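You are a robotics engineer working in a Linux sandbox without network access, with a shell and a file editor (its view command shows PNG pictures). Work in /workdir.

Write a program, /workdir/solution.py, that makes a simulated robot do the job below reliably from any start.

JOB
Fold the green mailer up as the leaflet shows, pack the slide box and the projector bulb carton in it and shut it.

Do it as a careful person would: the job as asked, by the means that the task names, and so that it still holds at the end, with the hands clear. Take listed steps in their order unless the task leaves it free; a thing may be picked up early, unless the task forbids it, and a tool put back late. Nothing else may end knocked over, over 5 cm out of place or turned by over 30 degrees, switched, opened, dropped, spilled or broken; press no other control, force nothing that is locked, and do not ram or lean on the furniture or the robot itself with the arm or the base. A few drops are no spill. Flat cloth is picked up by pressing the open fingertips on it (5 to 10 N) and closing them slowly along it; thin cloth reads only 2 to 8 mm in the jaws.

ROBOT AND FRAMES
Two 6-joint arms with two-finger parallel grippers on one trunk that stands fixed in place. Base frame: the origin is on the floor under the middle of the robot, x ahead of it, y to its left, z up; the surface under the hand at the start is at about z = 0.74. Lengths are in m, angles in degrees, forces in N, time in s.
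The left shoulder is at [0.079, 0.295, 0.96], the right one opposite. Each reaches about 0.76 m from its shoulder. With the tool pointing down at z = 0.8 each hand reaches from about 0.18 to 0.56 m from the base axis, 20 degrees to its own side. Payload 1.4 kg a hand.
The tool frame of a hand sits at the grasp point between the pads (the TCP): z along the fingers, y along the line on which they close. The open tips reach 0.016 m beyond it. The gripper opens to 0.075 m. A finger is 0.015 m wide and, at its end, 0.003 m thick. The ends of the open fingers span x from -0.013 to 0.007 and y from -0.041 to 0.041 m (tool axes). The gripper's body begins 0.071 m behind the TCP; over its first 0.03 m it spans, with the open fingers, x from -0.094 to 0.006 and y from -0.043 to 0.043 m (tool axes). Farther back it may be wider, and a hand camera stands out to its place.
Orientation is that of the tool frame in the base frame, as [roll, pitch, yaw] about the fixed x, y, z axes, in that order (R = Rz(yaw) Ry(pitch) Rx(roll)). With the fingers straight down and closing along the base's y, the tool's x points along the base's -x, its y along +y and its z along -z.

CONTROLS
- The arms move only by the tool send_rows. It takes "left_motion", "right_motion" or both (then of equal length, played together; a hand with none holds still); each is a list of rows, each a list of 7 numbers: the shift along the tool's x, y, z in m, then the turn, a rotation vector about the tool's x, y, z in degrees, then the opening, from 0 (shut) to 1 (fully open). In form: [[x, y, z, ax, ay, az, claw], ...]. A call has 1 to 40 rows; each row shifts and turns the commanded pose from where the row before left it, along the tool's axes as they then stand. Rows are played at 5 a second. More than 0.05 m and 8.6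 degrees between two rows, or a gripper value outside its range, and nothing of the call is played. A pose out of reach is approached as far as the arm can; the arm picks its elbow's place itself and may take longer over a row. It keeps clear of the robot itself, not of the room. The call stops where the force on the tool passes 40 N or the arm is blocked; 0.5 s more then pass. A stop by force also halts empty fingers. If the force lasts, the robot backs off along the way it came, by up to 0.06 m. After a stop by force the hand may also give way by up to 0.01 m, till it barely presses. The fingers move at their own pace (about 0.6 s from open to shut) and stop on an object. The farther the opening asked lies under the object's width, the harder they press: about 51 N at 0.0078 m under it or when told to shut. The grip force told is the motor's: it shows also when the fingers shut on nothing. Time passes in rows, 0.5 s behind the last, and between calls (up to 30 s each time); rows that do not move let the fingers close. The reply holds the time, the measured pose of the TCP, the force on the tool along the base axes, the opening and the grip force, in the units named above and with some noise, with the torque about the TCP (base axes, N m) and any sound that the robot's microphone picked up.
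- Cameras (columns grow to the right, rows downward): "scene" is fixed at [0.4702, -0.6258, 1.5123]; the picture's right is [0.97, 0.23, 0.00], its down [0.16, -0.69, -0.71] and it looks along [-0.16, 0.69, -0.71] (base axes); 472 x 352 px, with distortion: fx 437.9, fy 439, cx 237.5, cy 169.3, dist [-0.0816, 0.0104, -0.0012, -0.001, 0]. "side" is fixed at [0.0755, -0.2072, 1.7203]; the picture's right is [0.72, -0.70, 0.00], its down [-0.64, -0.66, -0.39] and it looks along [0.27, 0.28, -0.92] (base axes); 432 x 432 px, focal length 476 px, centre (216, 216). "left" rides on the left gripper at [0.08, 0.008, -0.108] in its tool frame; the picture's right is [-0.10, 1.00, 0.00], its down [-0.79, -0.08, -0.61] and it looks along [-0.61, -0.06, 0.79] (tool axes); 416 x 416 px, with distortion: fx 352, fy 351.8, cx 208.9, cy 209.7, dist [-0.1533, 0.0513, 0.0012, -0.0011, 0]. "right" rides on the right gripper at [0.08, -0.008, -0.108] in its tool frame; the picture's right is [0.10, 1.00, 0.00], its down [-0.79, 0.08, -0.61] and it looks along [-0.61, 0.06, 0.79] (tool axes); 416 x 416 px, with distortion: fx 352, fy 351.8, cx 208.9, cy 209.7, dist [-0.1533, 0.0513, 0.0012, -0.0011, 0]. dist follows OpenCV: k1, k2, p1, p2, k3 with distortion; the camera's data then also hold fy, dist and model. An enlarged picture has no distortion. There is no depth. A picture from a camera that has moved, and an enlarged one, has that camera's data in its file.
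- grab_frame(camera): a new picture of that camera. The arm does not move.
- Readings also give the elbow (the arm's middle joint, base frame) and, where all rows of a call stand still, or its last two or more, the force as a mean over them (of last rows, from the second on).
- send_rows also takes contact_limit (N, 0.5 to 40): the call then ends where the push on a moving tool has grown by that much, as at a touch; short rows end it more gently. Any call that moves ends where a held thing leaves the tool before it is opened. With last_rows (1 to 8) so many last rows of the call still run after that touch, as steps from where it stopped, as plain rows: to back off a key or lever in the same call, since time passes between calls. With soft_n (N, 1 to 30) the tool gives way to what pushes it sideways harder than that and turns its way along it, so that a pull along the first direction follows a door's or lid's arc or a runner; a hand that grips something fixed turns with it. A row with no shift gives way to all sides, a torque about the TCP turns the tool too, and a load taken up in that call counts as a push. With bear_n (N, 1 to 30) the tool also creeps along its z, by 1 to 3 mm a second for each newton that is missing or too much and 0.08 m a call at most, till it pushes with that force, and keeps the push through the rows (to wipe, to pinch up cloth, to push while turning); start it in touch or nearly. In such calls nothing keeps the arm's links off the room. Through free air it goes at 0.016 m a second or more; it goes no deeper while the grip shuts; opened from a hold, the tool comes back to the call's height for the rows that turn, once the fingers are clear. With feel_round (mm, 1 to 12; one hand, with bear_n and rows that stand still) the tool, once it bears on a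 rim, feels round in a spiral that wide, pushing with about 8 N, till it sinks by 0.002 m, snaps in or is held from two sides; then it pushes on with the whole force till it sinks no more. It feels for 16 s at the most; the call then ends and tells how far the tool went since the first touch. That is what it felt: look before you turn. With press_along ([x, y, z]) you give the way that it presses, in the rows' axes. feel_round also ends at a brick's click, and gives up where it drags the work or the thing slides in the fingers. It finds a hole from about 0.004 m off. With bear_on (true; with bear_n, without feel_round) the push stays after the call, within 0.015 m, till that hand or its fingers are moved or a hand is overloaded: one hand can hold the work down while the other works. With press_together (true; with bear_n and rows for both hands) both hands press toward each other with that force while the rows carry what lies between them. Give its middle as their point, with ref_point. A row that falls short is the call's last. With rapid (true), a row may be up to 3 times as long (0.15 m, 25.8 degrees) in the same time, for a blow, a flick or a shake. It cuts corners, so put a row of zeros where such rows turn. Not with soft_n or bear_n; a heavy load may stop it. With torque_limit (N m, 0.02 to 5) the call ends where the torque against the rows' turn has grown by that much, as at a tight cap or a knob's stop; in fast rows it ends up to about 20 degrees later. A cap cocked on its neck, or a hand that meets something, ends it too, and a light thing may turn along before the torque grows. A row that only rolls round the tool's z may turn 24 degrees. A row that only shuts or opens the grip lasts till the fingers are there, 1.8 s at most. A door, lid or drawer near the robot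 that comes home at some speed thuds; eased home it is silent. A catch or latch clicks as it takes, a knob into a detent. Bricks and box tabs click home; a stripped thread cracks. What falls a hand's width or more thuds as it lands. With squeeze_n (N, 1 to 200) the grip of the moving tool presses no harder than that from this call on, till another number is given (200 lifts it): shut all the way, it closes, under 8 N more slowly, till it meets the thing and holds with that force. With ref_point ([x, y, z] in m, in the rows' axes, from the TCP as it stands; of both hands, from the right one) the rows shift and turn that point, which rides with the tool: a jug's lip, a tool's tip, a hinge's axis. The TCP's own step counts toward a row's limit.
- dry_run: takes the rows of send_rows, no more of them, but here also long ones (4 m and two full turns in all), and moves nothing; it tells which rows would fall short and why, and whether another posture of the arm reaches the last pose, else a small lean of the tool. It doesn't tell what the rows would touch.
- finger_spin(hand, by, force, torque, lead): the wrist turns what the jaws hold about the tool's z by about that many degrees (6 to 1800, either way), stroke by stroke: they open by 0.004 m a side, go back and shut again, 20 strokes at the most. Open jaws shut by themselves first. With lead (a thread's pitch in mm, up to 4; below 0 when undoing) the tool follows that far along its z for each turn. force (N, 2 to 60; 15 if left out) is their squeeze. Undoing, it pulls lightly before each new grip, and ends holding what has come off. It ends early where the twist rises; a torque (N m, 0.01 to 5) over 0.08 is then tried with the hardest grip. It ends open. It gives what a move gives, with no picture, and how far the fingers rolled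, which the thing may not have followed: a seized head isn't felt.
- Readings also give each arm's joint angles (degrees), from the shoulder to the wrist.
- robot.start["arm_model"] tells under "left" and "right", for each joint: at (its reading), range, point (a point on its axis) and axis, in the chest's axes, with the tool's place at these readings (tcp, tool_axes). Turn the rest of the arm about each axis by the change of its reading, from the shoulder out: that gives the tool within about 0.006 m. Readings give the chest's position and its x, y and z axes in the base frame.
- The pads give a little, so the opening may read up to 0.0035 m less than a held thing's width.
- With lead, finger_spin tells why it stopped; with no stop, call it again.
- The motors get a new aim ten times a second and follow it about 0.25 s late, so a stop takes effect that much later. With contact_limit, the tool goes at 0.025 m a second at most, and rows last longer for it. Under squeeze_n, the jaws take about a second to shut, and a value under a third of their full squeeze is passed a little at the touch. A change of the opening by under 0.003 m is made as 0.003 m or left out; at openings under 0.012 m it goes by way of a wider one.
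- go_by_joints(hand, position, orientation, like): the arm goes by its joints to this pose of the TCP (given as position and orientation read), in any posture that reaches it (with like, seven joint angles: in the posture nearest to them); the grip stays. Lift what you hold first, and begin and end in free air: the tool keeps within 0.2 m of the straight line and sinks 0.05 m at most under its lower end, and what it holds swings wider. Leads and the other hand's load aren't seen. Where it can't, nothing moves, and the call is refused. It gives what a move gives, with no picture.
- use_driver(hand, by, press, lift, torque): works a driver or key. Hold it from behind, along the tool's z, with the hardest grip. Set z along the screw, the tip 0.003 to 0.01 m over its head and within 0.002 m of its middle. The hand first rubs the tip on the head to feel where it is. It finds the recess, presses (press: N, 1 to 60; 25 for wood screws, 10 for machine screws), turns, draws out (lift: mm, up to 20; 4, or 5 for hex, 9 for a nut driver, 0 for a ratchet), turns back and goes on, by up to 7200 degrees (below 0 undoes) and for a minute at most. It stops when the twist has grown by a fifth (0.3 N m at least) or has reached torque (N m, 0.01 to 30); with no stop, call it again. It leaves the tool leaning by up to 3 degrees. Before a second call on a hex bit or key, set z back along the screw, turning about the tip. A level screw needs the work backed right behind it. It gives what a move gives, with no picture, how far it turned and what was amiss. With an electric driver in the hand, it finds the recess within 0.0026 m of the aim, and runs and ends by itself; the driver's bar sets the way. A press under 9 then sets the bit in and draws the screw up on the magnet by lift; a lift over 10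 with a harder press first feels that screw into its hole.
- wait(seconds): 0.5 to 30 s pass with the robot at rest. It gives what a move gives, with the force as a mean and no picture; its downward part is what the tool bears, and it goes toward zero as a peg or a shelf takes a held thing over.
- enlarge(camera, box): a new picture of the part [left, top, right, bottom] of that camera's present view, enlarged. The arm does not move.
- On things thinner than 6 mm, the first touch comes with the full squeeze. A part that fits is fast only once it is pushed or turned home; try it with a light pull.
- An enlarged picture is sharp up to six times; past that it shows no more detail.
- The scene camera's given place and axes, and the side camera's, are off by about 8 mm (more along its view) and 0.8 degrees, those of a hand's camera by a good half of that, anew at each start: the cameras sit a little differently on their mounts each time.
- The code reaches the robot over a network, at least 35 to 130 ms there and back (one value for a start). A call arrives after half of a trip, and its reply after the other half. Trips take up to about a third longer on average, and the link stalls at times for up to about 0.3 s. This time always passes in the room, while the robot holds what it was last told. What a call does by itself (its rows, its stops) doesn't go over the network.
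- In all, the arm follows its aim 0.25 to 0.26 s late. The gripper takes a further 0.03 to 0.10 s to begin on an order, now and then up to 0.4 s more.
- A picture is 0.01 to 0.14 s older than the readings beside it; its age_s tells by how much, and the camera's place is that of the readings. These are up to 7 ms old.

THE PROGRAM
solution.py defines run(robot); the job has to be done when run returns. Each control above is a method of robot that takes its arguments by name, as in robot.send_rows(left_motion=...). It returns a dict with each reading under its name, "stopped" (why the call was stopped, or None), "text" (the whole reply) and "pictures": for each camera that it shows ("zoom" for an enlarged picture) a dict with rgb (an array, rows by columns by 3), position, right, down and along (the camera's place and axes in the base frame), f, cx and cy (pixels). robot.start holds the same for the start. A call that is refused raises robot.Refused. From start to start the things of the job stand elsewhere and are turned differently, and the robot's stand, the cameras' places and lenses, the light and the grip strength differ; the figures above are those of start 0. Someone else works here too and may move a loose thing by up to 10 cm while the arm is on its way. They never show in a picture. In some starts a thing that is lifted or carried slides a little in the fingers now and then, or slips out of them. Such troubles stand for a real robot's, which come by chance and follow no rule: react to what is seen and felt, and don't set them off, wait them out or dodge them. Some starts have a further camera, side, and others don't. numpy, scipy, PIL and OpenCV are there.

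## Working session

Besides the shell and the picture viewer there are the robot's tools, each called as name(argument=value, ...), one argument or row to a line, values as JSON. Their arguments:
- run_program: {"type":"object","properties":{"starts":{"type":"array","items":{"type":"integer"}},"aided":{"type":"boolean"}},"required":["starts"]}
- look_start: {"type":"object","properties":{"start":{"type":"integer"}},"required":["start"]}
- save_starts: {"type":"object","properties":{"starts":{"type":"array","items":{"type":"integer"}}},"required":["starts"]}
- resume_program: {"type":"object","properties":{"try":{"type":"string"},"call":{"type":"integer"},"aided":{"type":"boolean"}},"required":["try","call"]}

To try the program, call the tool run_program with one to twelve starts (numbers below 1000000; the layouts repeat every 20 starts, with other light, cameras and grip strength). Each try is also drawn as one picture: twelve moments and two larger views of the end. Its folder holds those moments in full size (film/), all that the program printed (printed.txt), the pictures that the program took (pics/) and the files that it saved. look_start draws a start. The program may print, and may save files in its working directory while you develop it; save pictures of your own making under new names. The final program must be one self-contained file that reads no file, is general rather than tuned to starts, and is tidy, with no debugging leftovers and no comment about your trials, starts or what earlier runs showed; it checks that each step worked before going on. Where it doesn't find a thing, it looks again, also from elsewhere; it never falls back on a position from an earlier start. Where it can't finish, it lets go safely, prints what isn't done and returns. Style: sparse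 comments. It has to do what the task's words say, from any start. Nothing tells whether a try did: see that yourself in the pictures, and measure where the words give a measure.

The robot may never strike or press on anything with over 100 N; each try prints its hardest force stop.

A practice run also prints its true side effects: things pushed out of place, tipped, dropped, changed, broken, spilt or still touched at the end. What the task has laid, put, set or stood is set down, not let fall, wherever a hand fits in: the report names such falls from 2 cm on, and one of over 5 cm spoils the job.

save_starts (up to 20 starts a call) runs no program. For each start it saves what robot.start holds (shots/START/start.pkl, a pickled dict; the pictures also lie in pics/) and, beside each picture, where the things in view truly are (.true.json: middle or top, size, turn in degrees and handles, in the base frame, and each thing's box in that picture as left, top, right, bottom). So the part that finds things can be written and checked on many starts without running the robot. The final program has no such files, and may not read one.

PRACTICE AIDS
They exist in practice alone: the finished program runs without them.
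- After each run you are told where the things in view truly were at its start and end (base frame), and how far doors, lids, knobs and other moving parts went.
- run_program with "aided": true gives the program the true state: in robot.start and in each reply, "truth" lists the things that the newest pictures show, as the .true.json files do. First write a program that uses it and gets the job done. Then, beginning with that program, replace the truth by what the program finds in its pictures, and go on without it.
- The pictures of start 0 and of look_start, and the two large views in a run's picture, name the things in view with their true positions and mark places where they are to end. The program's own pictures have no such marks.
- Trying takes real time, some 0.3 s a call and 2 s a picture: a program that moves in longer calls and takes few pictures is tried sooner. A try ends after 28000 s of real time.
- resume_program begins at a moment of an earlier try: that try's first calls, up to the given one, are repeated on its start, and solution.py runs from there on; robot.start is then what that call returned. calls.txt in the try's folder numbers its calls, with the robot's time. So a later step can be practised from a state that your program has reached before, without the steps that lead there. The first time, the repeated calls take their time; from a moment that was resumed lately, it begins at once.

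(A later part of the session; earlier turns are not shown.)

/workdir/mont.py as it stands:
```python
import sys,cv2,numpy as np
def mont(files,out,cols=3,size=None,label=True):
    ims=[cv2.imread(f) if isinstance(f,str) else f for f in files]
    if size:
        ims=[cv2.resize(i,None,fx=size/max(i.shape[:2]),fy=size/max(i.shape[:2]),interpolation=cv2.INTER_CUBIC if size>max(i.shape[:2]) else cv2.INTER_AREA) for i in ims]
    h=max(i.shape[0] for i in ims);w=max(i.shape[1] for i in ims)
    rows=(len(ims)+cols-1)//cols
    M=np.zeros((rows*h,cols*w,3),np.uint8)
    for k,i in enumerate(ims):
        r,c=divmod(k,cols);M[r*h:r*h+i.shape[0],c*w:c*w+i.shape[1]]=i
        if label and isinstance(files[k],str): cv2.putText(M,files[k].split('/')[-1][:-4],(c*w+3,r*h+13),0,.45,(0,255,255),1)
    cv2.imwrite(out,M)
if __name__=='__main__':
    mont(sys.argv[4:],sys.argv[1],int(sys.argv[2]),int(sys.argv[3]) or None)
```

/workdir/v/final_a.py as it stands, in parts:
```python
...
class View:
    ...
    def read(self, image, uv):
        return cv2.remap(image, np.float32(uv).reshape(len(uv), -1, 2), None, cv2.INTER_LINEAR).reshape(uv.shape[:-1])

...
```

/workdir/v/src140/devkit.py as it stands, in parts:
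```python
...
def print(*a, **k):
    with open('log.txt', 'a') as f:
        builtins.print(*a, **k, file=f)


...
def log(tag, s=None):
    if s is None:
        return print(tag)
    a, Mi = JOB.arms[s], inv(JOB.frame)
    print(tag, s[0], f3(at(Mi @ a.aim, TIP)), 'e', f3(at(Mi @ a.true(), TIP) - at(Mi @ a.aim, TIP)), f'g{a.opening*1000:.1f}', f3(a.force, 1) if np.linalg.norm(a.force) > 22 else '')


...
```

View /workdir/v/a.png

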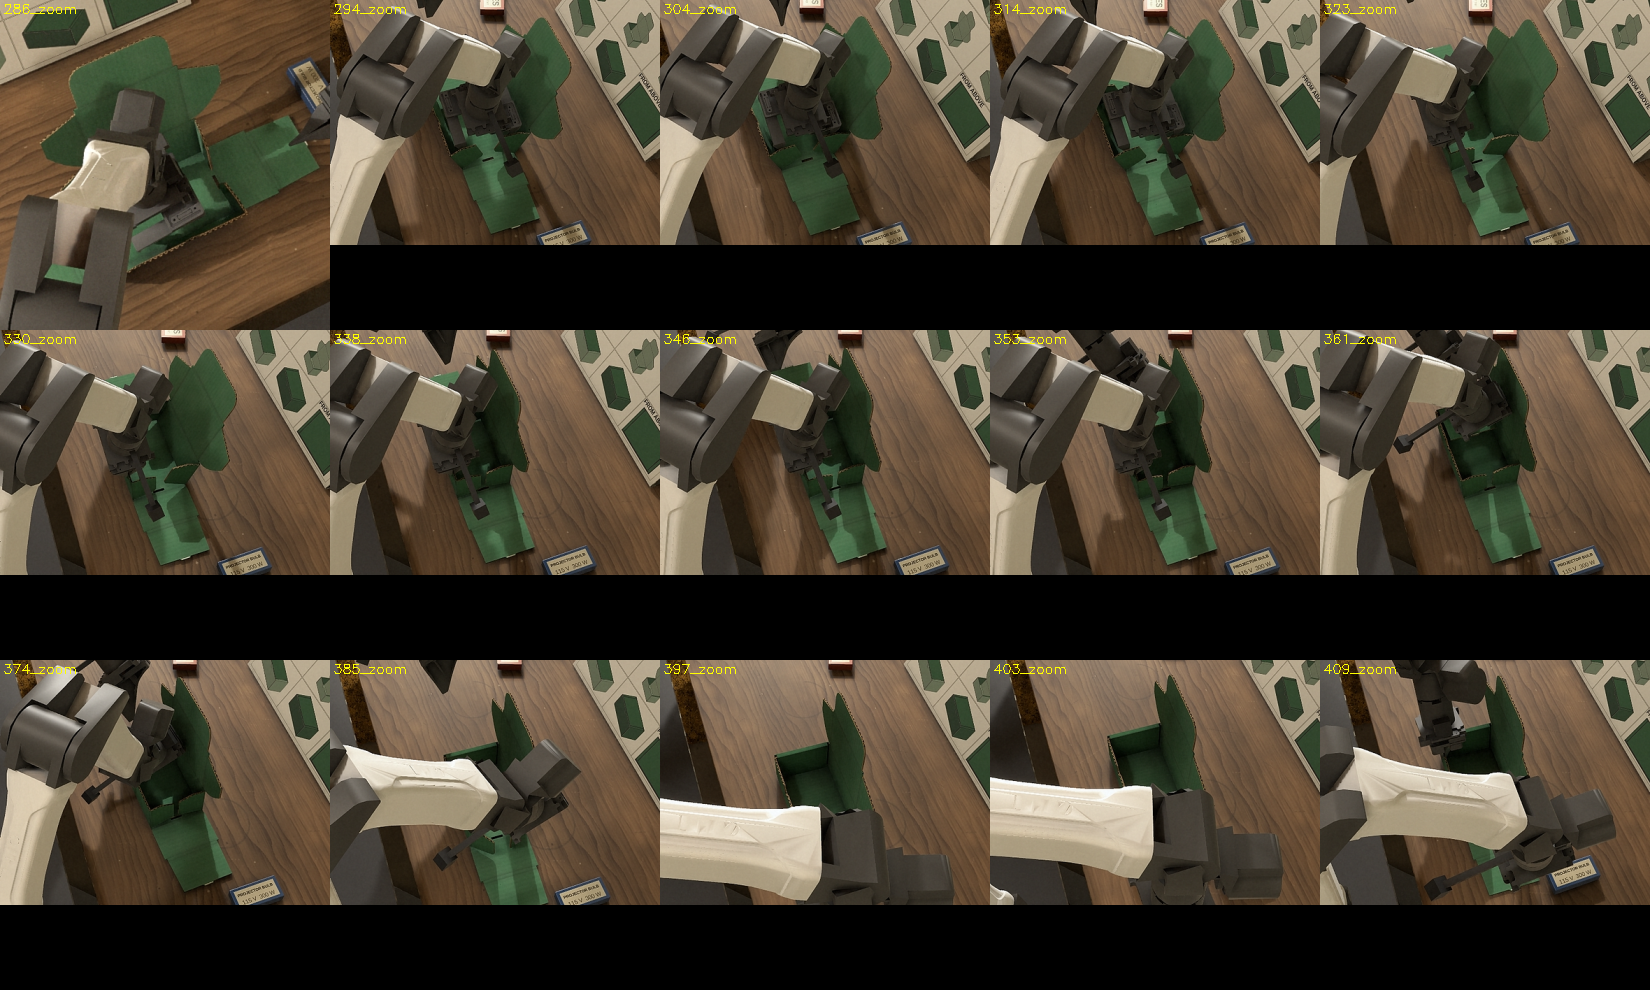

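View /workdir/v/b.png

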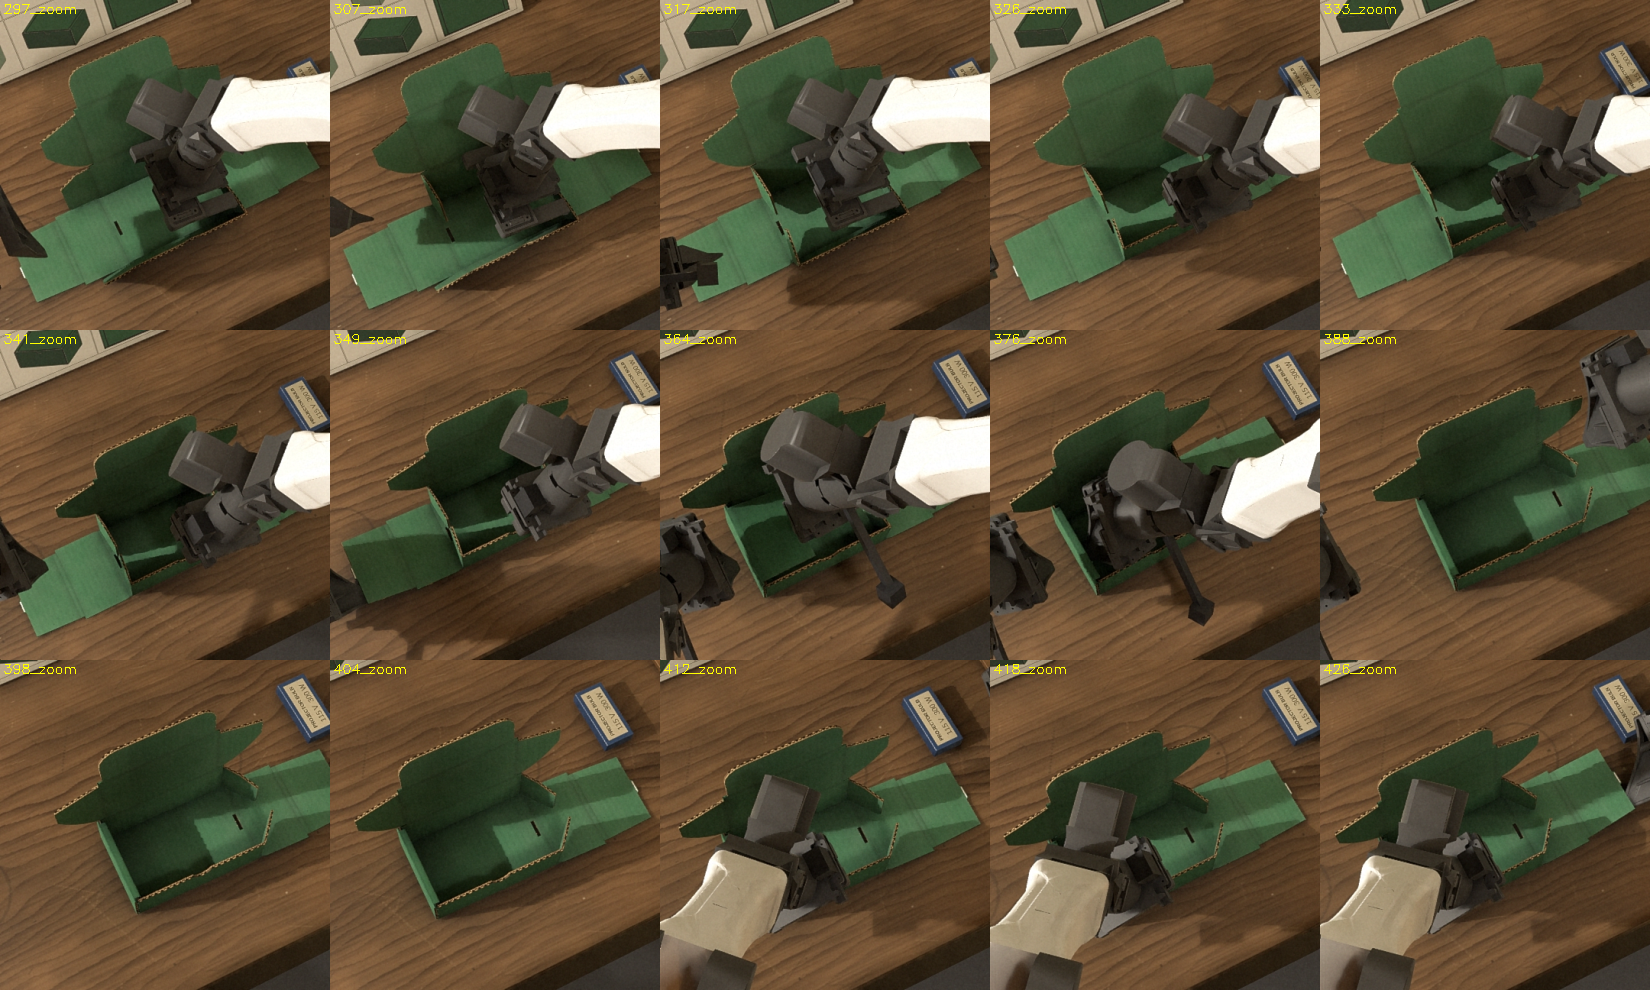

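```bash
cd /workdir; sed -n 300,372p runs/141_start205/calls.txt | awk '{printf "%s:%s:%s  ", $1,$2,substr($4,1,4)} END{print ""}'; P=runs/141_start205/pics; ls $P | grep png | wc -l; python3 mont.py v/a.png 4 416 $P/{361_zoom,362_right,363_left,364_zoom,374_zoom,375_left,376_zoom,385_zoom,386_right,387_left,388_zoom,399_scene}.png; sed -n 1,86p src/eyes.py
```

```text
300:479.7:enla  301:481.6:send  302:483.6:send  303:484.9:send  304:486.3:send  305:486.4:enla  306:486.5:grab  307:486.7:grab  308:486.8:enla  309:489.6:send  310:491.4:send  311:491.6:enla  312:491.9:grab  313:491.9:grab  314:495.2:send  315:496.6:send  316:500.2:send  317:501.6:send  318:503.8:send  319:503.9:enla  320:504.0:grab  321:504.1:grab  322:504.2:enla  323:506.3:send  324:507.6:send  325:508.6:send  326:510.0:send  327:511.2:send  328:512.4:send  329:513.8:send  330:515.2:send  331:516.4:send  332:516.5:enla  333:516.6:grab  334:516.8:enla  335:518.6:send  336:520.6:send  337:522.2:send  338:524.4:send  339:526.5:send  340:528.4:send  341:529.6:send  342:529.7:enla  343:529.8:grab  344:529.9:grab  345:530.0:enla  346:531.8:send  347:533.2:send  348:534.6:send  349:538.0:send  350:538.8:send  351:540.4:send  352:541.8:send  353:545.0:send  354:545.2:enla  355:545.3:enla  356:546.3:grab  357:546.4:grab  358:546.6:grab  359:546.7:grab  360:549.9:enla  361:550.1:enla  362:554.6:send  363:559.1:send  364:562.3:send  365:563.3:send  366:563.4:enla  367:563.5:grab  368:563.7:grab  369:563.8:enla  370:566.1:send  371:567.2:send  372:567.3:enla  
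248


RIGID = np.full(6 + len(CREASES), 1e-6)


class Eyes:
    """The cameras, and where they truly are."""

    def __init__(self, robot, arms):
        self.robot, self.arms, self.lens = robot, arms, robot.start["pictures"]
        self.fixed = [name for name in self.lens if name not in SIDES]
        self.slip = {name: np.eye(4) for name in self.lens}
        self.mount = {s: inv(arms[s].read) @ camera_pose(self.lens[s]) for s in SIDES}

    def place(self, name, told, q):
        if name in SIDES:
            a = self.arms[name]
            told = a.stand @ a.kin.chain(q + a.offset)[0] @ self.mount[name]
        return told @ self.slip[name]

    def view(self, name, cam):
        told = camera_pose(cam)
        q = self.arms[name].bent(self.arms[name].kin.solve(told @ inv(self.mount[name]))[0]) if name in SIDES else None
        view = View(name, cam, self.place(name, told, q), [part for s in SIDES for part in arm_parts(self.arms[s])])
        view.q = q
        return view

    def grab(self, name):
        return self.view(name, self.arms.listen(self.robot.grab_frame(camera=name))["pictures"][name])

    def sees(self, name, points):
        """The share of these points that a picture would show."""
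        T = self.arms[name].read @ self.mount[name] if name in SIDES else camera_pose(self.lens[name])
        view = self.view(name, dict(self.lens[name], position=T[:3, 3], right=T[:3, 0], down=T[:3, 1], along=T[:3, 2]))
        return view.read(view.free, view.project(points[None])).mean()

    def look(self, points, least=0.2, margin=12):
        """Pictures of these points from all cameras that show enough of them."""
        return [self.grab(name) if name in SIDES else self.zoom(name, points, margin) for name in self.lens if self.sees(name, points) > least]

    def zoom(self, name, points, margin=12):
        """A picture from a fixed camera, enlarged round these points."""
        whole = self.view(name, self.lens[name])
        uv, size = whole.project(points), whole.free.shape[::-1]
        low, high = np.clip(uv.min(0) - margin, 0, size), np.clip(uv.max(0) + margin, 0, size)
        if (high - low).min() < 24:
            return self.grab(name)
        reply = self.robot.enlarge(camera=name, box=[int(x) for x in (*low, *high)])
        return self.view(name, self.arms.listen(reply)["pictures"]["zoom"])

    def align(self, view, frame, reach):
        """Moves a view till it shows the flat blank at that frame. Tells whether it is found."""
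        flat = dict.fromkeys(CREASES, 0.0)
        view.T = frame @ inv(scan(greenness([view]), faces(flat, 0.016), frame, reach, 200 * reach, 8)) @ view.T
        fit([view], frame, flat, RIGID, (0.02, 3), (0.03, 0.02, 0.012))
        *_, information, share = fit([view], frame, flat, RIGID, (0.02, 3))
        view.blur, view.frame = np.linalg.inv(information[-6:, -6:]), frame
        return share > 0.55

    def calibrate(self, views, frame):
        """Finds the joints' offsets, the cameras' slips and the blank's frame that agree best with these aligned views.
        Returns the frame and each view's misfit, in standard deviations."""
        camera = np.array([0.006, 0.006, 0.012, 0.6, 0.6, 0.6])
        sigma = np.r_[0.1, 0.1, 20, np.tile([2.5] * 6 + [0.003, 0.003, 0.003, 0.5, 1, 0.1], 2), np.ravel([camera * (0.6 if n in SIDES else 1) for n in self.lens])]

        def adopt(x):
            for a, (offset, stand) in zip(map(self.arms.__getitem__, SIDES), x[3:27].reshape(2, 2, 6)):
                a.offset, a.stand = offset, pose(a.kin.point[0]) @ nudge(stand) @ pose(-a.kin.point[0])
            self.slip = dict(zip(self.lens, map(nudge, x[27:].reshape(-1, 6))))
            return level(frame, [x[0], x[1], 0], x[2])

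        def weight(v):
            blur = v.blur + np.diag(np.repeat((2e-4, 0.03), 3) ** 2)
            if v.name in SIDES:
                J = np.array([misfit(*(self.place(v.name, None, v.q + d) for d in (0, step))) for step in np.diag(np.repeat((0.08, 0.12), 3))])
                blur += J.T @ J
            return np.linalg.inv(np.linalg.cholesky(blur))

        def residuals(x):
            F = adopt(x * sigma)
            return np.r_[np.ravel([w @ misfit(F @ inv(v.frame) @ v.T, self.place(v.name, v.told, v.q)) for v, w in zip(views, weights)]), x]

        weights = [weight(v) for v in views]
        x = least_squares(residuals, np.zeros(len(sigma)), method="lm", ftol=1e-3).x
        best = least_squares(residuals, x, loss="soft_l1", f_scale=2, ftol=1e-3)
        return adopt(best.x * sigma), np.sqrt((best.fun[:6 * len(views)].reshape(-1, 6) ** 2).mean(1))
```

View /workdir/v/a.png

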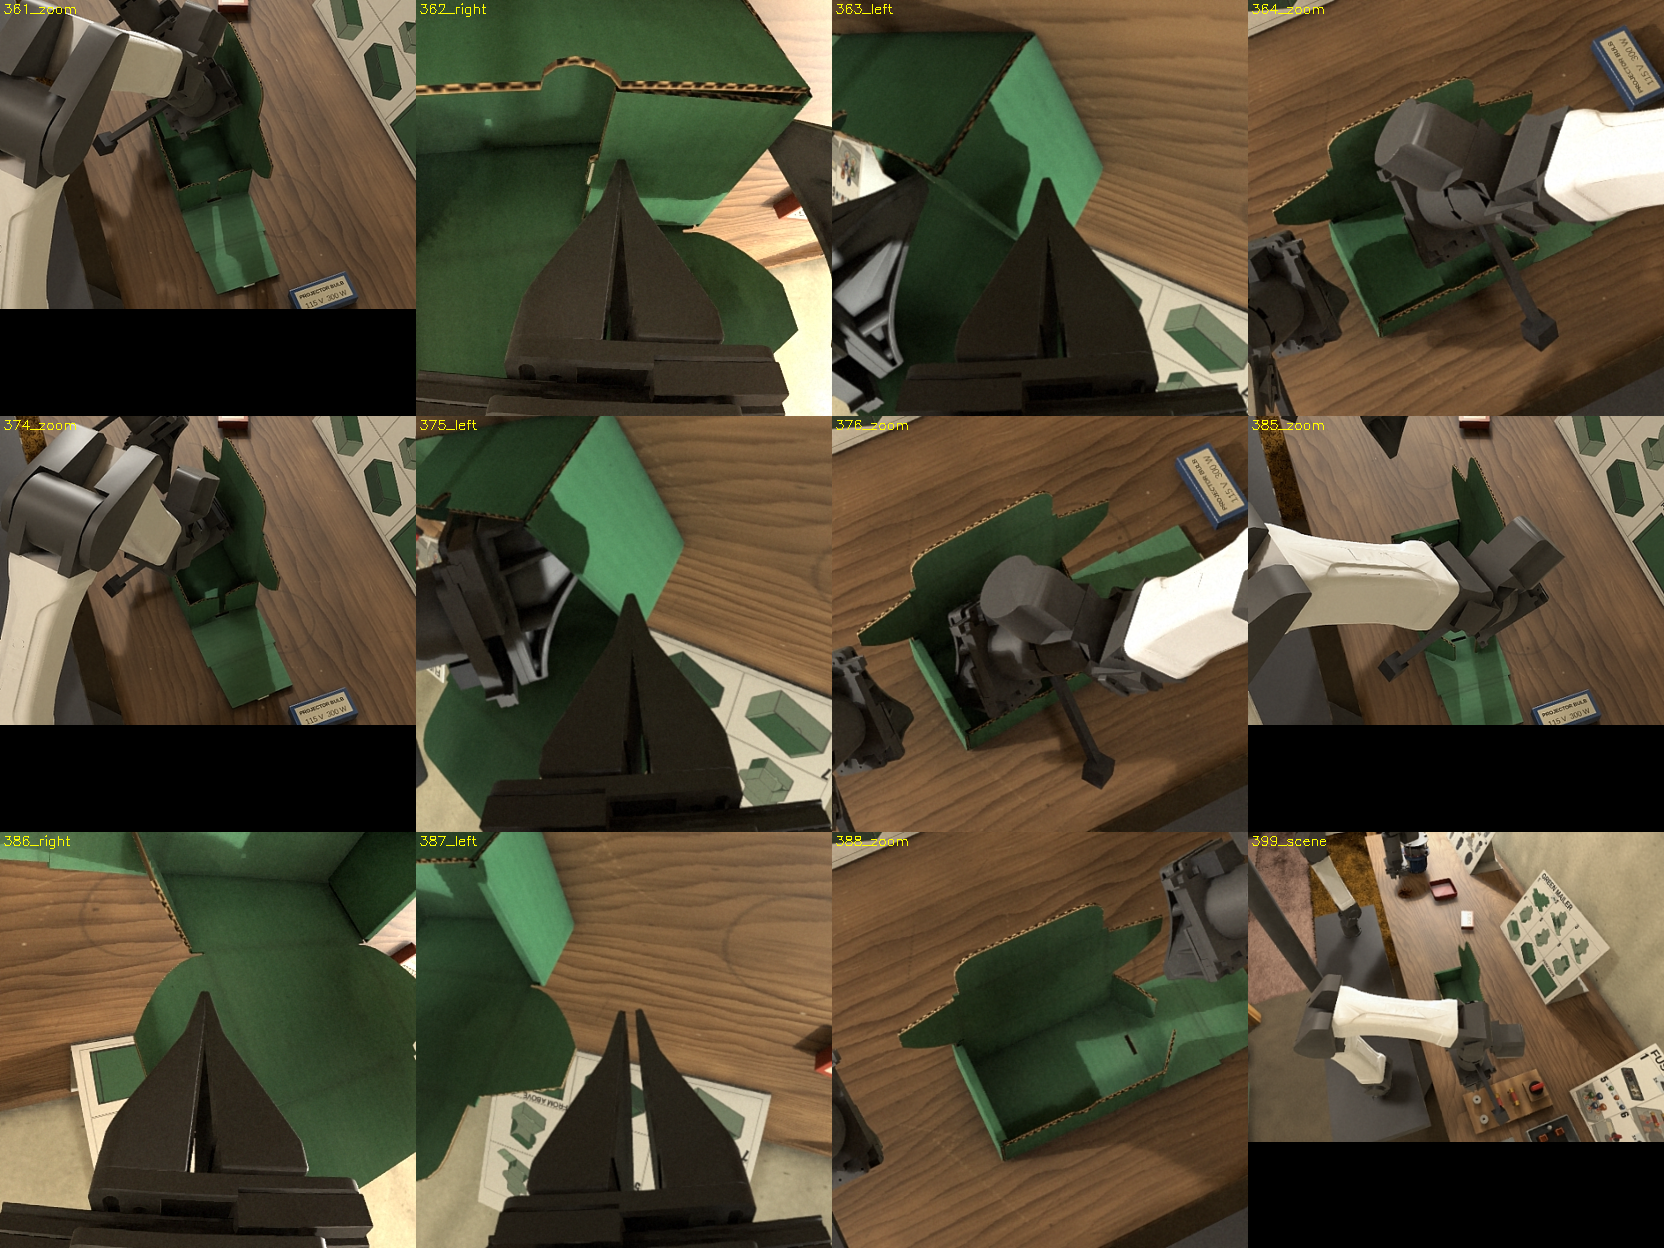

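```bash
cd /workdir; cat > k2.py <<'E'
import glob,re,sys
for pat in sys.argv[1:]:
  for f in sorted(glob.glob(f'runs/{pat}_start*/log.txt')):
    L=open(f).read().split('\n'); last=None; buf=[]
    for l in L:
        m=re.search(r'@\d+ (\w+) \[(-?\d+) (-?\d+)\] (-?\d+)(.*)',l)
        if m:
            p=[int(m[i]) for i in (2,3,4)]
            if m[1]=='latch' and last:
                print(f.split('/')[1], last[0], [a-b for a,b in zip(p,last[1])], m[5].strip()[:50], '|', ' ; '.join(re.sub(r'\[[^\]]*\] e ','',b)[:34] for b in buf if b.startswith(('pressed','out','STOP'))), sum(b.startswith('seat') for b in buf))
            last=(m[1],p); buf=[]
        else: buf.append(l)
E
python3 k2.py '13[125]' '14[02]' | cut -c1-200
```

```text
131_start1 seat [5, 0, -1]  |  0
131_start1 latch [-1, -1, 0] Lou=90 Lto=86/91 Lin=93/89 |  0
131_start1 clamp [0, 0, 0] Lto=86/90 |  0
131_start1 latch [0, 0, 0] Rou=91 Rto=86/90 Rin=93/89 |  0
131_start11 seat [5, -2, 0]  |  0
131_start11 latch [-1, 0, 0] Lou=89 Lto=86/89 Lin=93/90 |  0
131_start11 clamp [1, 1, -1] Lto=86/89 |  0
131_start11 latch [-1, 0, 0] Rou=90 Rto=86/95 Rin=93/85 |  0
131_start15 clamp [2, -1, 0]  |  0
131_start15 latch [0, 1, 0] Lou=89 Lto=86 Lin=93 |  0
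131_start15 clamp [1, 1, 0]  |  0
131_start15 latch [0, 0, 0] Rou=89 Rto=86 Rin=93 |  0
131_start16 clamp [-1, -1, 0]  |  0
131_start16 latch [0, 0, 0] Lou=89 Lto=86 Lin=93 |  0
131_start16 clamp [7, 5, 0] E[38 -216 4] s0.0 Rto=81/95 |  0
131_start19 seat [3, 0, 0]  |  0
131_start19 latch [0, 0, 0] Lou=90 Lto=86 Lin=93 |  0
131_start19 clamp [-1, 0, 0]  |  0
131_start19 latch [0, 0, 0] Rou=90 Rto=86/95 Rin=93/84 |  0
131_start4 clamp [1, -2, 0]  |  0
131_start4 latch [0, 1, 0] Lou=89 Lto=86/92 Lin=93/87 |  0
131_start4 clamp [1, 2, 0] Lto=86/92 |  0
131_start4 latch [0, 0, 0] Rou=89 Rto=86/93 Rin=93/87 |  0
131_start6 seat [4, 1, 0] fr=88? |  0
131_start6 latch [-1, -1, 0] Lou=90 Lto=86/91 Lin=93/88 |  0
131_start6 clamp [4, 1, 0] Lto=86/91 |  0
131_start6 latch [-1, 0, 0] Rou=90 Rto=86/95 Rin=93/85 |  0
131_start9 clamp [-1, -1, 0]  |  0
131_start9 latch [1, 0, 0] Lou=89 Lto=86/94 Lin=93/86 |  0
131_start9 clamp [3, 5, 0] Lto=86/93 |  0
131_start9 latch [0, 1, 0] Rou=88 Rto=86/92 Rin=93/87 |  0
132_start10 prop_back [0, 0, 0] Lou=90 Lto=86/94 Lin=93/85 | pressed l [-1 -3 2] g3.6  ; out r [-3 1 -1] g0.0  0
132_start10 clamp [0, 2, 0] Lto=86/94 Rou=90 | pressed r [0 0 2] g3.9  ; out l [-3 -1 0] g0.0  0
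132_start16 clamp [0, -2, 0] Lou=89 Lto=86/90 Lin=93/90 | pressed l [-2 3 0] g4.4  ; out r [-1 0 -0] g0.0  0
132_start16 clamp [0, 1, 0] Lto=86/89 Rou=89 | pressed r [0 1 3] g3.6  ; out l [-1 -2 5] g0.0  0
132_start20 prop_back [1, -1, -1] fr=88? Lou=90 Lin=93/98 | pressed l [0 -0 2] g3.7  ; out r [-1 -0 2] g0.0  0
132_start20 clamp [0, 0, 0] Lto=86/81 Rou=90 | pressed r [-1 1 3] g3.7  ; out l [-1 -0 -1] g0.0  0
132_start22 prop_back [0, -1, 1] Lou=90 Lto=86/80 Lin=93/100 | pressed l [5 -1 2] g3.5  ; out r [-1 -1 -4] g0.0  1
132_start22 clamp [-2, 0, 0] Lto=86/80 Rou=90 | pressed r [1 -2 2] g3.5  ; out l [1 1 -1] g0.0  0
132_start23 prop_back [1, 0, 0] Lou=90 Lto=86/81 Lin=93/99 | pressed l [2 -1 2] g3.5  ; out r [-1 -1 -1] g0.0  0
132_start23 clamp [8, 37, -11] Lto=86/81 Rou=90 | pressed r [0 2 2] g4.5  ; out l [-2 1 -3] g0.0  0
132_start25 prop_back [0, -1, 0] fr=89? Lou=89 Lto=86/80 Lin=93/99 | pressed l [-1 2 2] g3.9  ; out r [-3 -1 -2] g0.0  0
132_start25 clamp [-1, 2, 0] Lto=86/80 Rou=89 | pressed r [0 1 4] g3.6  ; out l [-1 2 1] g0.0  0
132_start27 prop_back [0, 1, 0] Lou=90 Lin=93/99 | pressed l [4 0 2] g3.5  ; out r [2 1 0] g0.0  0
132_start27 clamp [-1, 2, 0] Lto=86/80 Rou=90 | pressed r [3 1 2] g3.5  ; out l [0 -1 -0] g0.0  0
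132_start32 prop_back [0, -1, 0] fr=89? Lou=89 Lto=86 Lin=93/96 | pressed l [-1 2 1] g4.3  ; out r [1 -1 -2] g0.0  0
132_start32 clamp [1, 1, 0] Rou=88 | pressed r [3 3 2] g3.6  ; out l [1 1 0] g0.0  0
132_start37 prop_back [1, 0, 0] Lou=89 Lin=93/98 | pressed l [0 -3 2] g3.6  ; out r [-2 0 0] g0.0  0
132_start37 clamp [0, 1, 0] Lto=86/82 Rou=89 Rto=86 Rin=93 | pressed r [0 2 3] g3.7  ; out l [-1 -2 -1] g0.0  0
135_start20 prop_back [-1, 1, 0] fr=89? Lou=89 Lin=93/99 | pressed l [2 1 2] g3.7  ; out r [-0 0 1] g0.0  0
135_start20 clamp [-1, 3, 0] Lto=86/80 Rou=90 Rin=93/97 | pressed r [-2 -2 2] g4.1  ; out l [-1 3 -3] g0.0  0
135_start26 clamp [-1, 0, -1] Lou=90 | pressed l [-1 -0 1] g3.8  ; out r [-2 -1 -1] g0.0  0
135_start26 clamp [0, 2, -1] Lto=86/82 Rou=90 | pressed r [2 -0 2] g3.4  ; out l [-3 3 -1] g0.0  0
135_start28 clamp [-2, -1, 0] fr=89? Lou=90 Lin=93/96 | pressed l [-1 -4 2] g3.6  ; out r [-1 -2 -1] g0.0  0
135_start28 clamp [1, 2, -1] Lto=86/83 Rou=90 | pressed r [-0 -2 2] g4.0  ; out l [-3 -2 -2] g0.0  0
135_start34 prop_back [0, 0, 0] fr=89? Lou=89 Lto=86/81 Lin=93/98 | pressed l [1 -0 1] g3.8  ; out r [-2 1 1] g0.0  1
135_start34 clamp [1, 3, 0] Lto=86/81 Rou=90 | pressed r [-1 3 3] g3.5  ; out l [0 -1 2] g0.0  0
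135_start37 clamp [-3, 0, -1] Lou=90 | pressed l [1 -3 2] g3.6  ; out r [-2 -1 0] g0.0  0
135_start37 clamp [1, 1, 0] Lto=86/82 Rou=90 | pressed r [-1 0 2] g3.7  ; out l [0 -2 -0] g0.0  0
135_start39 prop_back [0, 0, 0] fr=89? Lou=89 | pressed l [-0 -3 2] g3.6  ; out r [-2 0 -2] g0.0  0
135_start39 clamp [-1, 2, 0] Lto=86/81 Lin=93/98 Rou=89 Rto=86 Rin=93 | pressed r [2 3 3] g3.6  ; out l [-5 0 -4] g0.0  0
135_start41 clamp [0, -1, 0] Lou=90 Lto=86 Lin=93 | pressed l [3 -2 2] g3.6  ; out r [1 1 -0] g0.0  0
135_start41 clamp [-1, -1, 0] Rou=90 Rto=86/94 Rin=93/85 | pressed r [5 1 3] g3.6  ; out l [-0 -0 -2] g0.0  0
135_start49 prop_back [0, 0, 0] fr=89? Lou=89 Lto=86/80 Lin=93/99 | pressed l [1 -1 1] g3.7  ; out r [1 0 -2] g0.0  0
135_start49 clamp [-1, 1, 0] Lto=86/80 Rou=90 | pressed r [1 2 3] g3.7  ; out l [1 1 -2] g0.0  0
135_start53 prop_back [0, -2, 1] Lou=90 Lto=86 Lin=93 | pressed l [1 1 0] g4.4  ; out r [0 -3 -0] g0.0  0
135_start53 clamp [0, 2, 0] Rou=90 Rto=86/91 Rin=93/88 | pressed r [-0 -2 1] g4.2  ; out l [-3 -3 -1] g0.0  0
135_start58 clamp [-2, -2, -1] Lou=89 | pressed l [3 -3 1] g3.8  ; out r [-2 3 -0] g0.0  0
135_start58 clamp [-2, 8, -4] E[5 -32 0] s0.1 ba=85? Rou=92 Rin=93? | pressed r [0 0 2] g3.8  ; out l [-1 -6 3] g0.0  0
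140_start61 prop_back [1, 1, 0] Lou=90 Lto=86/94 Lin=93/85 | pressed l [2 -3 3] g3.6  ; out r [-1 -0 0] g0.0  0
140_start61 clamp [-1, 0, 0] Lto=86/94 Rou=91 | pressed r [5 -1 4] g3.6  ; out l [-2 -1 -1] g0.0  0
140_start63 prop_back [1, 0, 0] fr=89? Lou=90 Lto=86/80 Lin=93/99 | pressed l [1 -2 2] g3.6  ; out r [-2 -3 -0] g0.0  0
140_start63 clamp [8, 34, -10] Lto=86/81 Rou=90 | pressed r [2 0 2] g3.6  ; out l [1 -1 -0] g0.0  0
140_start64 clamp [0, -1, 0] fr=89? Lou=90 | pressed l [-0 1 2] g3.8  ; out r [0 1 0] g0.0  0
140_start64 clamp [0, 2, 1] Lto=86/81 Rou=90 Rto=86 Rin=93 | pressed r [1 3 3] g3.5  ; out l [-2 1 1] g0.0  0
140_start66 prop_back [1, 0, -1] Lou=90 Lto=86/81 Lin=93/99 | pressed l [2 -1 2] g3.5  ; out r [-1 -4 -1] g0.0  1
140_start66 clamp [0, 1, 0] Lto=86/81 Rou=90 Rto=86 Rin=93 | pressed r [1 -2 0] g4.5  ; out l [-1 -0 1] g0.0  0
140_start68 prop_back [0, -1, 0] fr=89? Lou=90 Lin=93/98 | pressed l [1 -1 2] g3.5  ; out r [-1 -1 -0] g0.0  0
140_start68 clamp [0, 33, -8] Lto=86/81 Rou=89 | pressed r [0 1 1] g4.6  ; out l [-1 1 -1] g0.0  0
140_start69 prop_back [0, -1, 0] fr=89? Lou=89 Lto=86 Lin=93 | pressed l [-0 1 -0] g4.3  ; out r [-1 -1 -1] g0.0  0
140_start69 clamp [0, 1, 0] Rou=90 | pressed r [1 2 3] g3.8  ; out l [1 2 0] g0.0  0
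140_start71 prop_back [1, 0, 0] fr=89? Lou=90 Lto=86/81 Lin=93/99 | pressed l [-1 0 2] g4.1  ; out r [-1 2 -1] g0.0  0
140_start71 clamp [0, 2, 0] Lto=86/80 Rou=88 | pressed r [2 1 2] g3.0  ; out l [-3 1 1] g0.0  0
140_start72 clamp [0, -1, 0] Lou=90 | pressed l [2 -1 2] g3.9  ; out r [0 -1 0] g0.0  0
140_start72 clamp [-1, 2, 0] Lto=86/81 Rou=90 Rto=86 Rin=93 | pressed r [1 0 1] g3.9  ; out l [-0 1 -1] g0.0  0
140_start73 prop_back [1, -1, 0] Lou=89 Lto=86/80 Lin=93/99 | pressed l [2 -1 2] g3.7  ; out r [-1 -1 -1] g0.0  0
140_start73 clamp [2, 3, 0] Lto=86/80 Rou=89 Rto=86 Rin=93 | pressed r [0 -3 1] g4.3  ; out l [-0 -1 -0] g0.0  0
140_start74 prop_back [1, -1, 0] fr=89? Lou=90 Lto=86/82 Lin=93/98 | pressed l [-2 2 1] g4.0  ; out r [-1 0 -0] g0.0  0
140_start74 clamp [0, 2, -1] Lto=86/81 Rou=89 | pressed r [2 2 3] g3.6  ; out l [-2 1 -3] g0.0  0
140_start78 prop_back [-1, 0, 0] fr=89? Lou=89 Lto=86/89 Lin=93 | pressed l [3 -2 2] g3.7  ; out r [-2 1 -1] g0.0  0
140_start78 clamp [-2, 1, 0] Lto=86/88 Rou=89 | pressed r [5 0 3] g3.7  ; out l [-0 -2 -2] g0.0  0
142_start202 prop_back [1, 0, -1] Lou=89 Lto=86/82 Lin=93/98 | pressed l [3 -3 2] g3.8  ; out r [-1 1 -0] g0.0  1
142_start202 clamp [0, 2, 0] Lto=86/82 Rou=89 | pressed r [1 2 3] g3.8  ; out l [-1 -2 -1] g0.0  0
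142_start205 prop_back [1, 0, 1] fr=89? Lou=90 Lto=86/82 Lin=93/97 | pressed l [-4 -2 2] g3.6  ; out r [-0 -1 -1] g0.0  0
142_start205 clamp [-1, 2, 0] Lto=86/82 Rou=90 Rto=86/90 Rin=93/89 | pressed r [3 -1 1] g4.3  ; out l [-5 -1 0] g0.0  0
142_start215 prop_back [1, -1, 0] fr=88? Lou=90 Lto=86 Lin=93 | pressed l [1 2 1] g4.6  ; out r [-4 -1 -1] g0.0  0
142_start215 clamp [0, 2, 0] Rou=90 | pressed r [-1 -0 2] g3.7  ; out l [-1 0 4] g0.0  0
142_start216 prop_back [1, 0, 0] Lfrea=96/92 Lou=90/52 Lto=81/57 Lin=95/11 |  5
142_start217 prop_back [0, 1, 0] fr=89? Lou=90 Lto=86/82 Lin=93/98 | pressed l [3 -2 1] g3.6  ; out r [1 -3 -3] g0.0  0
142_start217 clamp [1, 2, -1] Lto=86/82 Rou=90 | pressed r [6 2 2] g3.6  ; out l [0 2 -2] g0.0  0
```

```bash
cd /workdir; cat runs/141_start217/printed.txt; P=runs/141_start217/pics; ls $P | grep png | awk -F_ '$1>=225' | tr '\n' ' '; echo; cat runs/141_start215/printed.txt; P=runs/141_start215/pics; ls $P | grep png | tail -75 | tr '\n' ' '
```

```text
Done: find the blank.
Done: make room.
Done: lift the back wall.
Done: fold the back wall.
Done: fold the front wall.
Stopped, as the crease 'right back ear' does not stay folded. Not done: turn the ears in; roll the left wall; roll the right wall; pack the slide box and the bulb carton; fold the tuck and the wings; shut the lid.
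230_zoom.png 231_right.png 232_left.png 233_zoom.png 238_zoom.png 239_right.png 240_left.png 246_right.png 248_right.png 250_right.png 251_left.png 258_zoom.png 259_right.png 260_left.png 270_zoom.png 271_right.png 272_left.png 273_zoom.png 284_zoom.png 285_right.png 286_left.png 287_zoom.png 295_zoom.png 296_right.png 297_zoom.png 304_zoom.png 305_right.png 306_zoom.png 317_zoom.png 318_right.png 319_left.png 331_zoom.png 332_right.png 333_left.png 342_zoom.png 343_right.png 344_left.png 351_zoom.png 352_right.png 353_left.png 354_zoom.png 360_zoom.png 361_right.png 362_left.png 363_zoom.png 370_zoom.png 371_right.png 372_left.png 373_zoom.png 
Done: find the blank.
Done: make room.
Done: lift the back wall.
Done: fold the back wall.
Done: fold the front wall.
Done: turn the ears in.
Done: roll the left wall.
Done: roll the right wall.
Done: pack the slide box and the bulb carton.
Done: fold the tuck and the wings.
Drawing back, as the tuck has missed the box.
Done: shut the lid.
418_zoom.png 419_right.png 420_left.png 421_zoom.png 424_left.png 430_zoom.png 431_right.png 432_zoom.png 439_zoom.png 440_right.png 441_left.png 442_zoom.png 443_left.png 444_zoom.png 447_right.png 453_zoom.png 454_left.png 455_zoom.png 462_right.png 463_left.png 464_zoom.png 465_zoom.png 470_right.png 471_left.png 472_zoom.png 475_right.png 476_left.png 477_zoom.png 484_zoom.png 485_right.png 486_left.png 487_zoom.png 495_zoom.png 496_right.png 497_left.png 498_zoom.png 508_zoom.png 509_right.png 510_left.png 511_zoom.png 519_zoom.png 520_right.png 521_left.png 522_zoom.png 525_zoom.png 526_right.png 527_left.png 528_zoom.png 538_right.png 539_left.png 540_zoom.png 548_zoom.png 549_right.png 550_left.png 551_zoom.png 553_zoom.png 554_right.png 555_left.png 558_zoom.png 559_right.png 560_left.png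 563_zoom.png 564_right.png 565_left.png 566_zoom.png 569_zoom.png 570_right.png 571_left.png 572_zoom.png 574_zoom.png 575_right.png 576_left.png 577_zoom.png 588_zoom.png 589_zoom.png 
```

```bash
cd /workdir; P=runs/141_start217/pics; python3 mont.py v/a.png 5 330 $P/{238_zoom,258_zoom,270_zoom,273_zoom,284_zoom,287_zoom,295_zoom,297_zoom,304_zoom,306_zoom,317_zoom,318_right,331_zoom,342_zoom,351_zoom,352_right,354_zoom,360_zoom,363_zoom,373_zoom}.png;  P=runs/141_start215/pics; python3 mont.py v/b.png 5 330 $P/{519_zoom,522_zoom,525_zoom,528_zoom,538_right,540_zoom,548_zoom,549_right,551_zoom,553_zoom,554_right,558_zoom,559_right,563_zoom,564_right,569_zoom,570_right,574_zoom,575_right,576_left}.png
```

```text
(no output)
```

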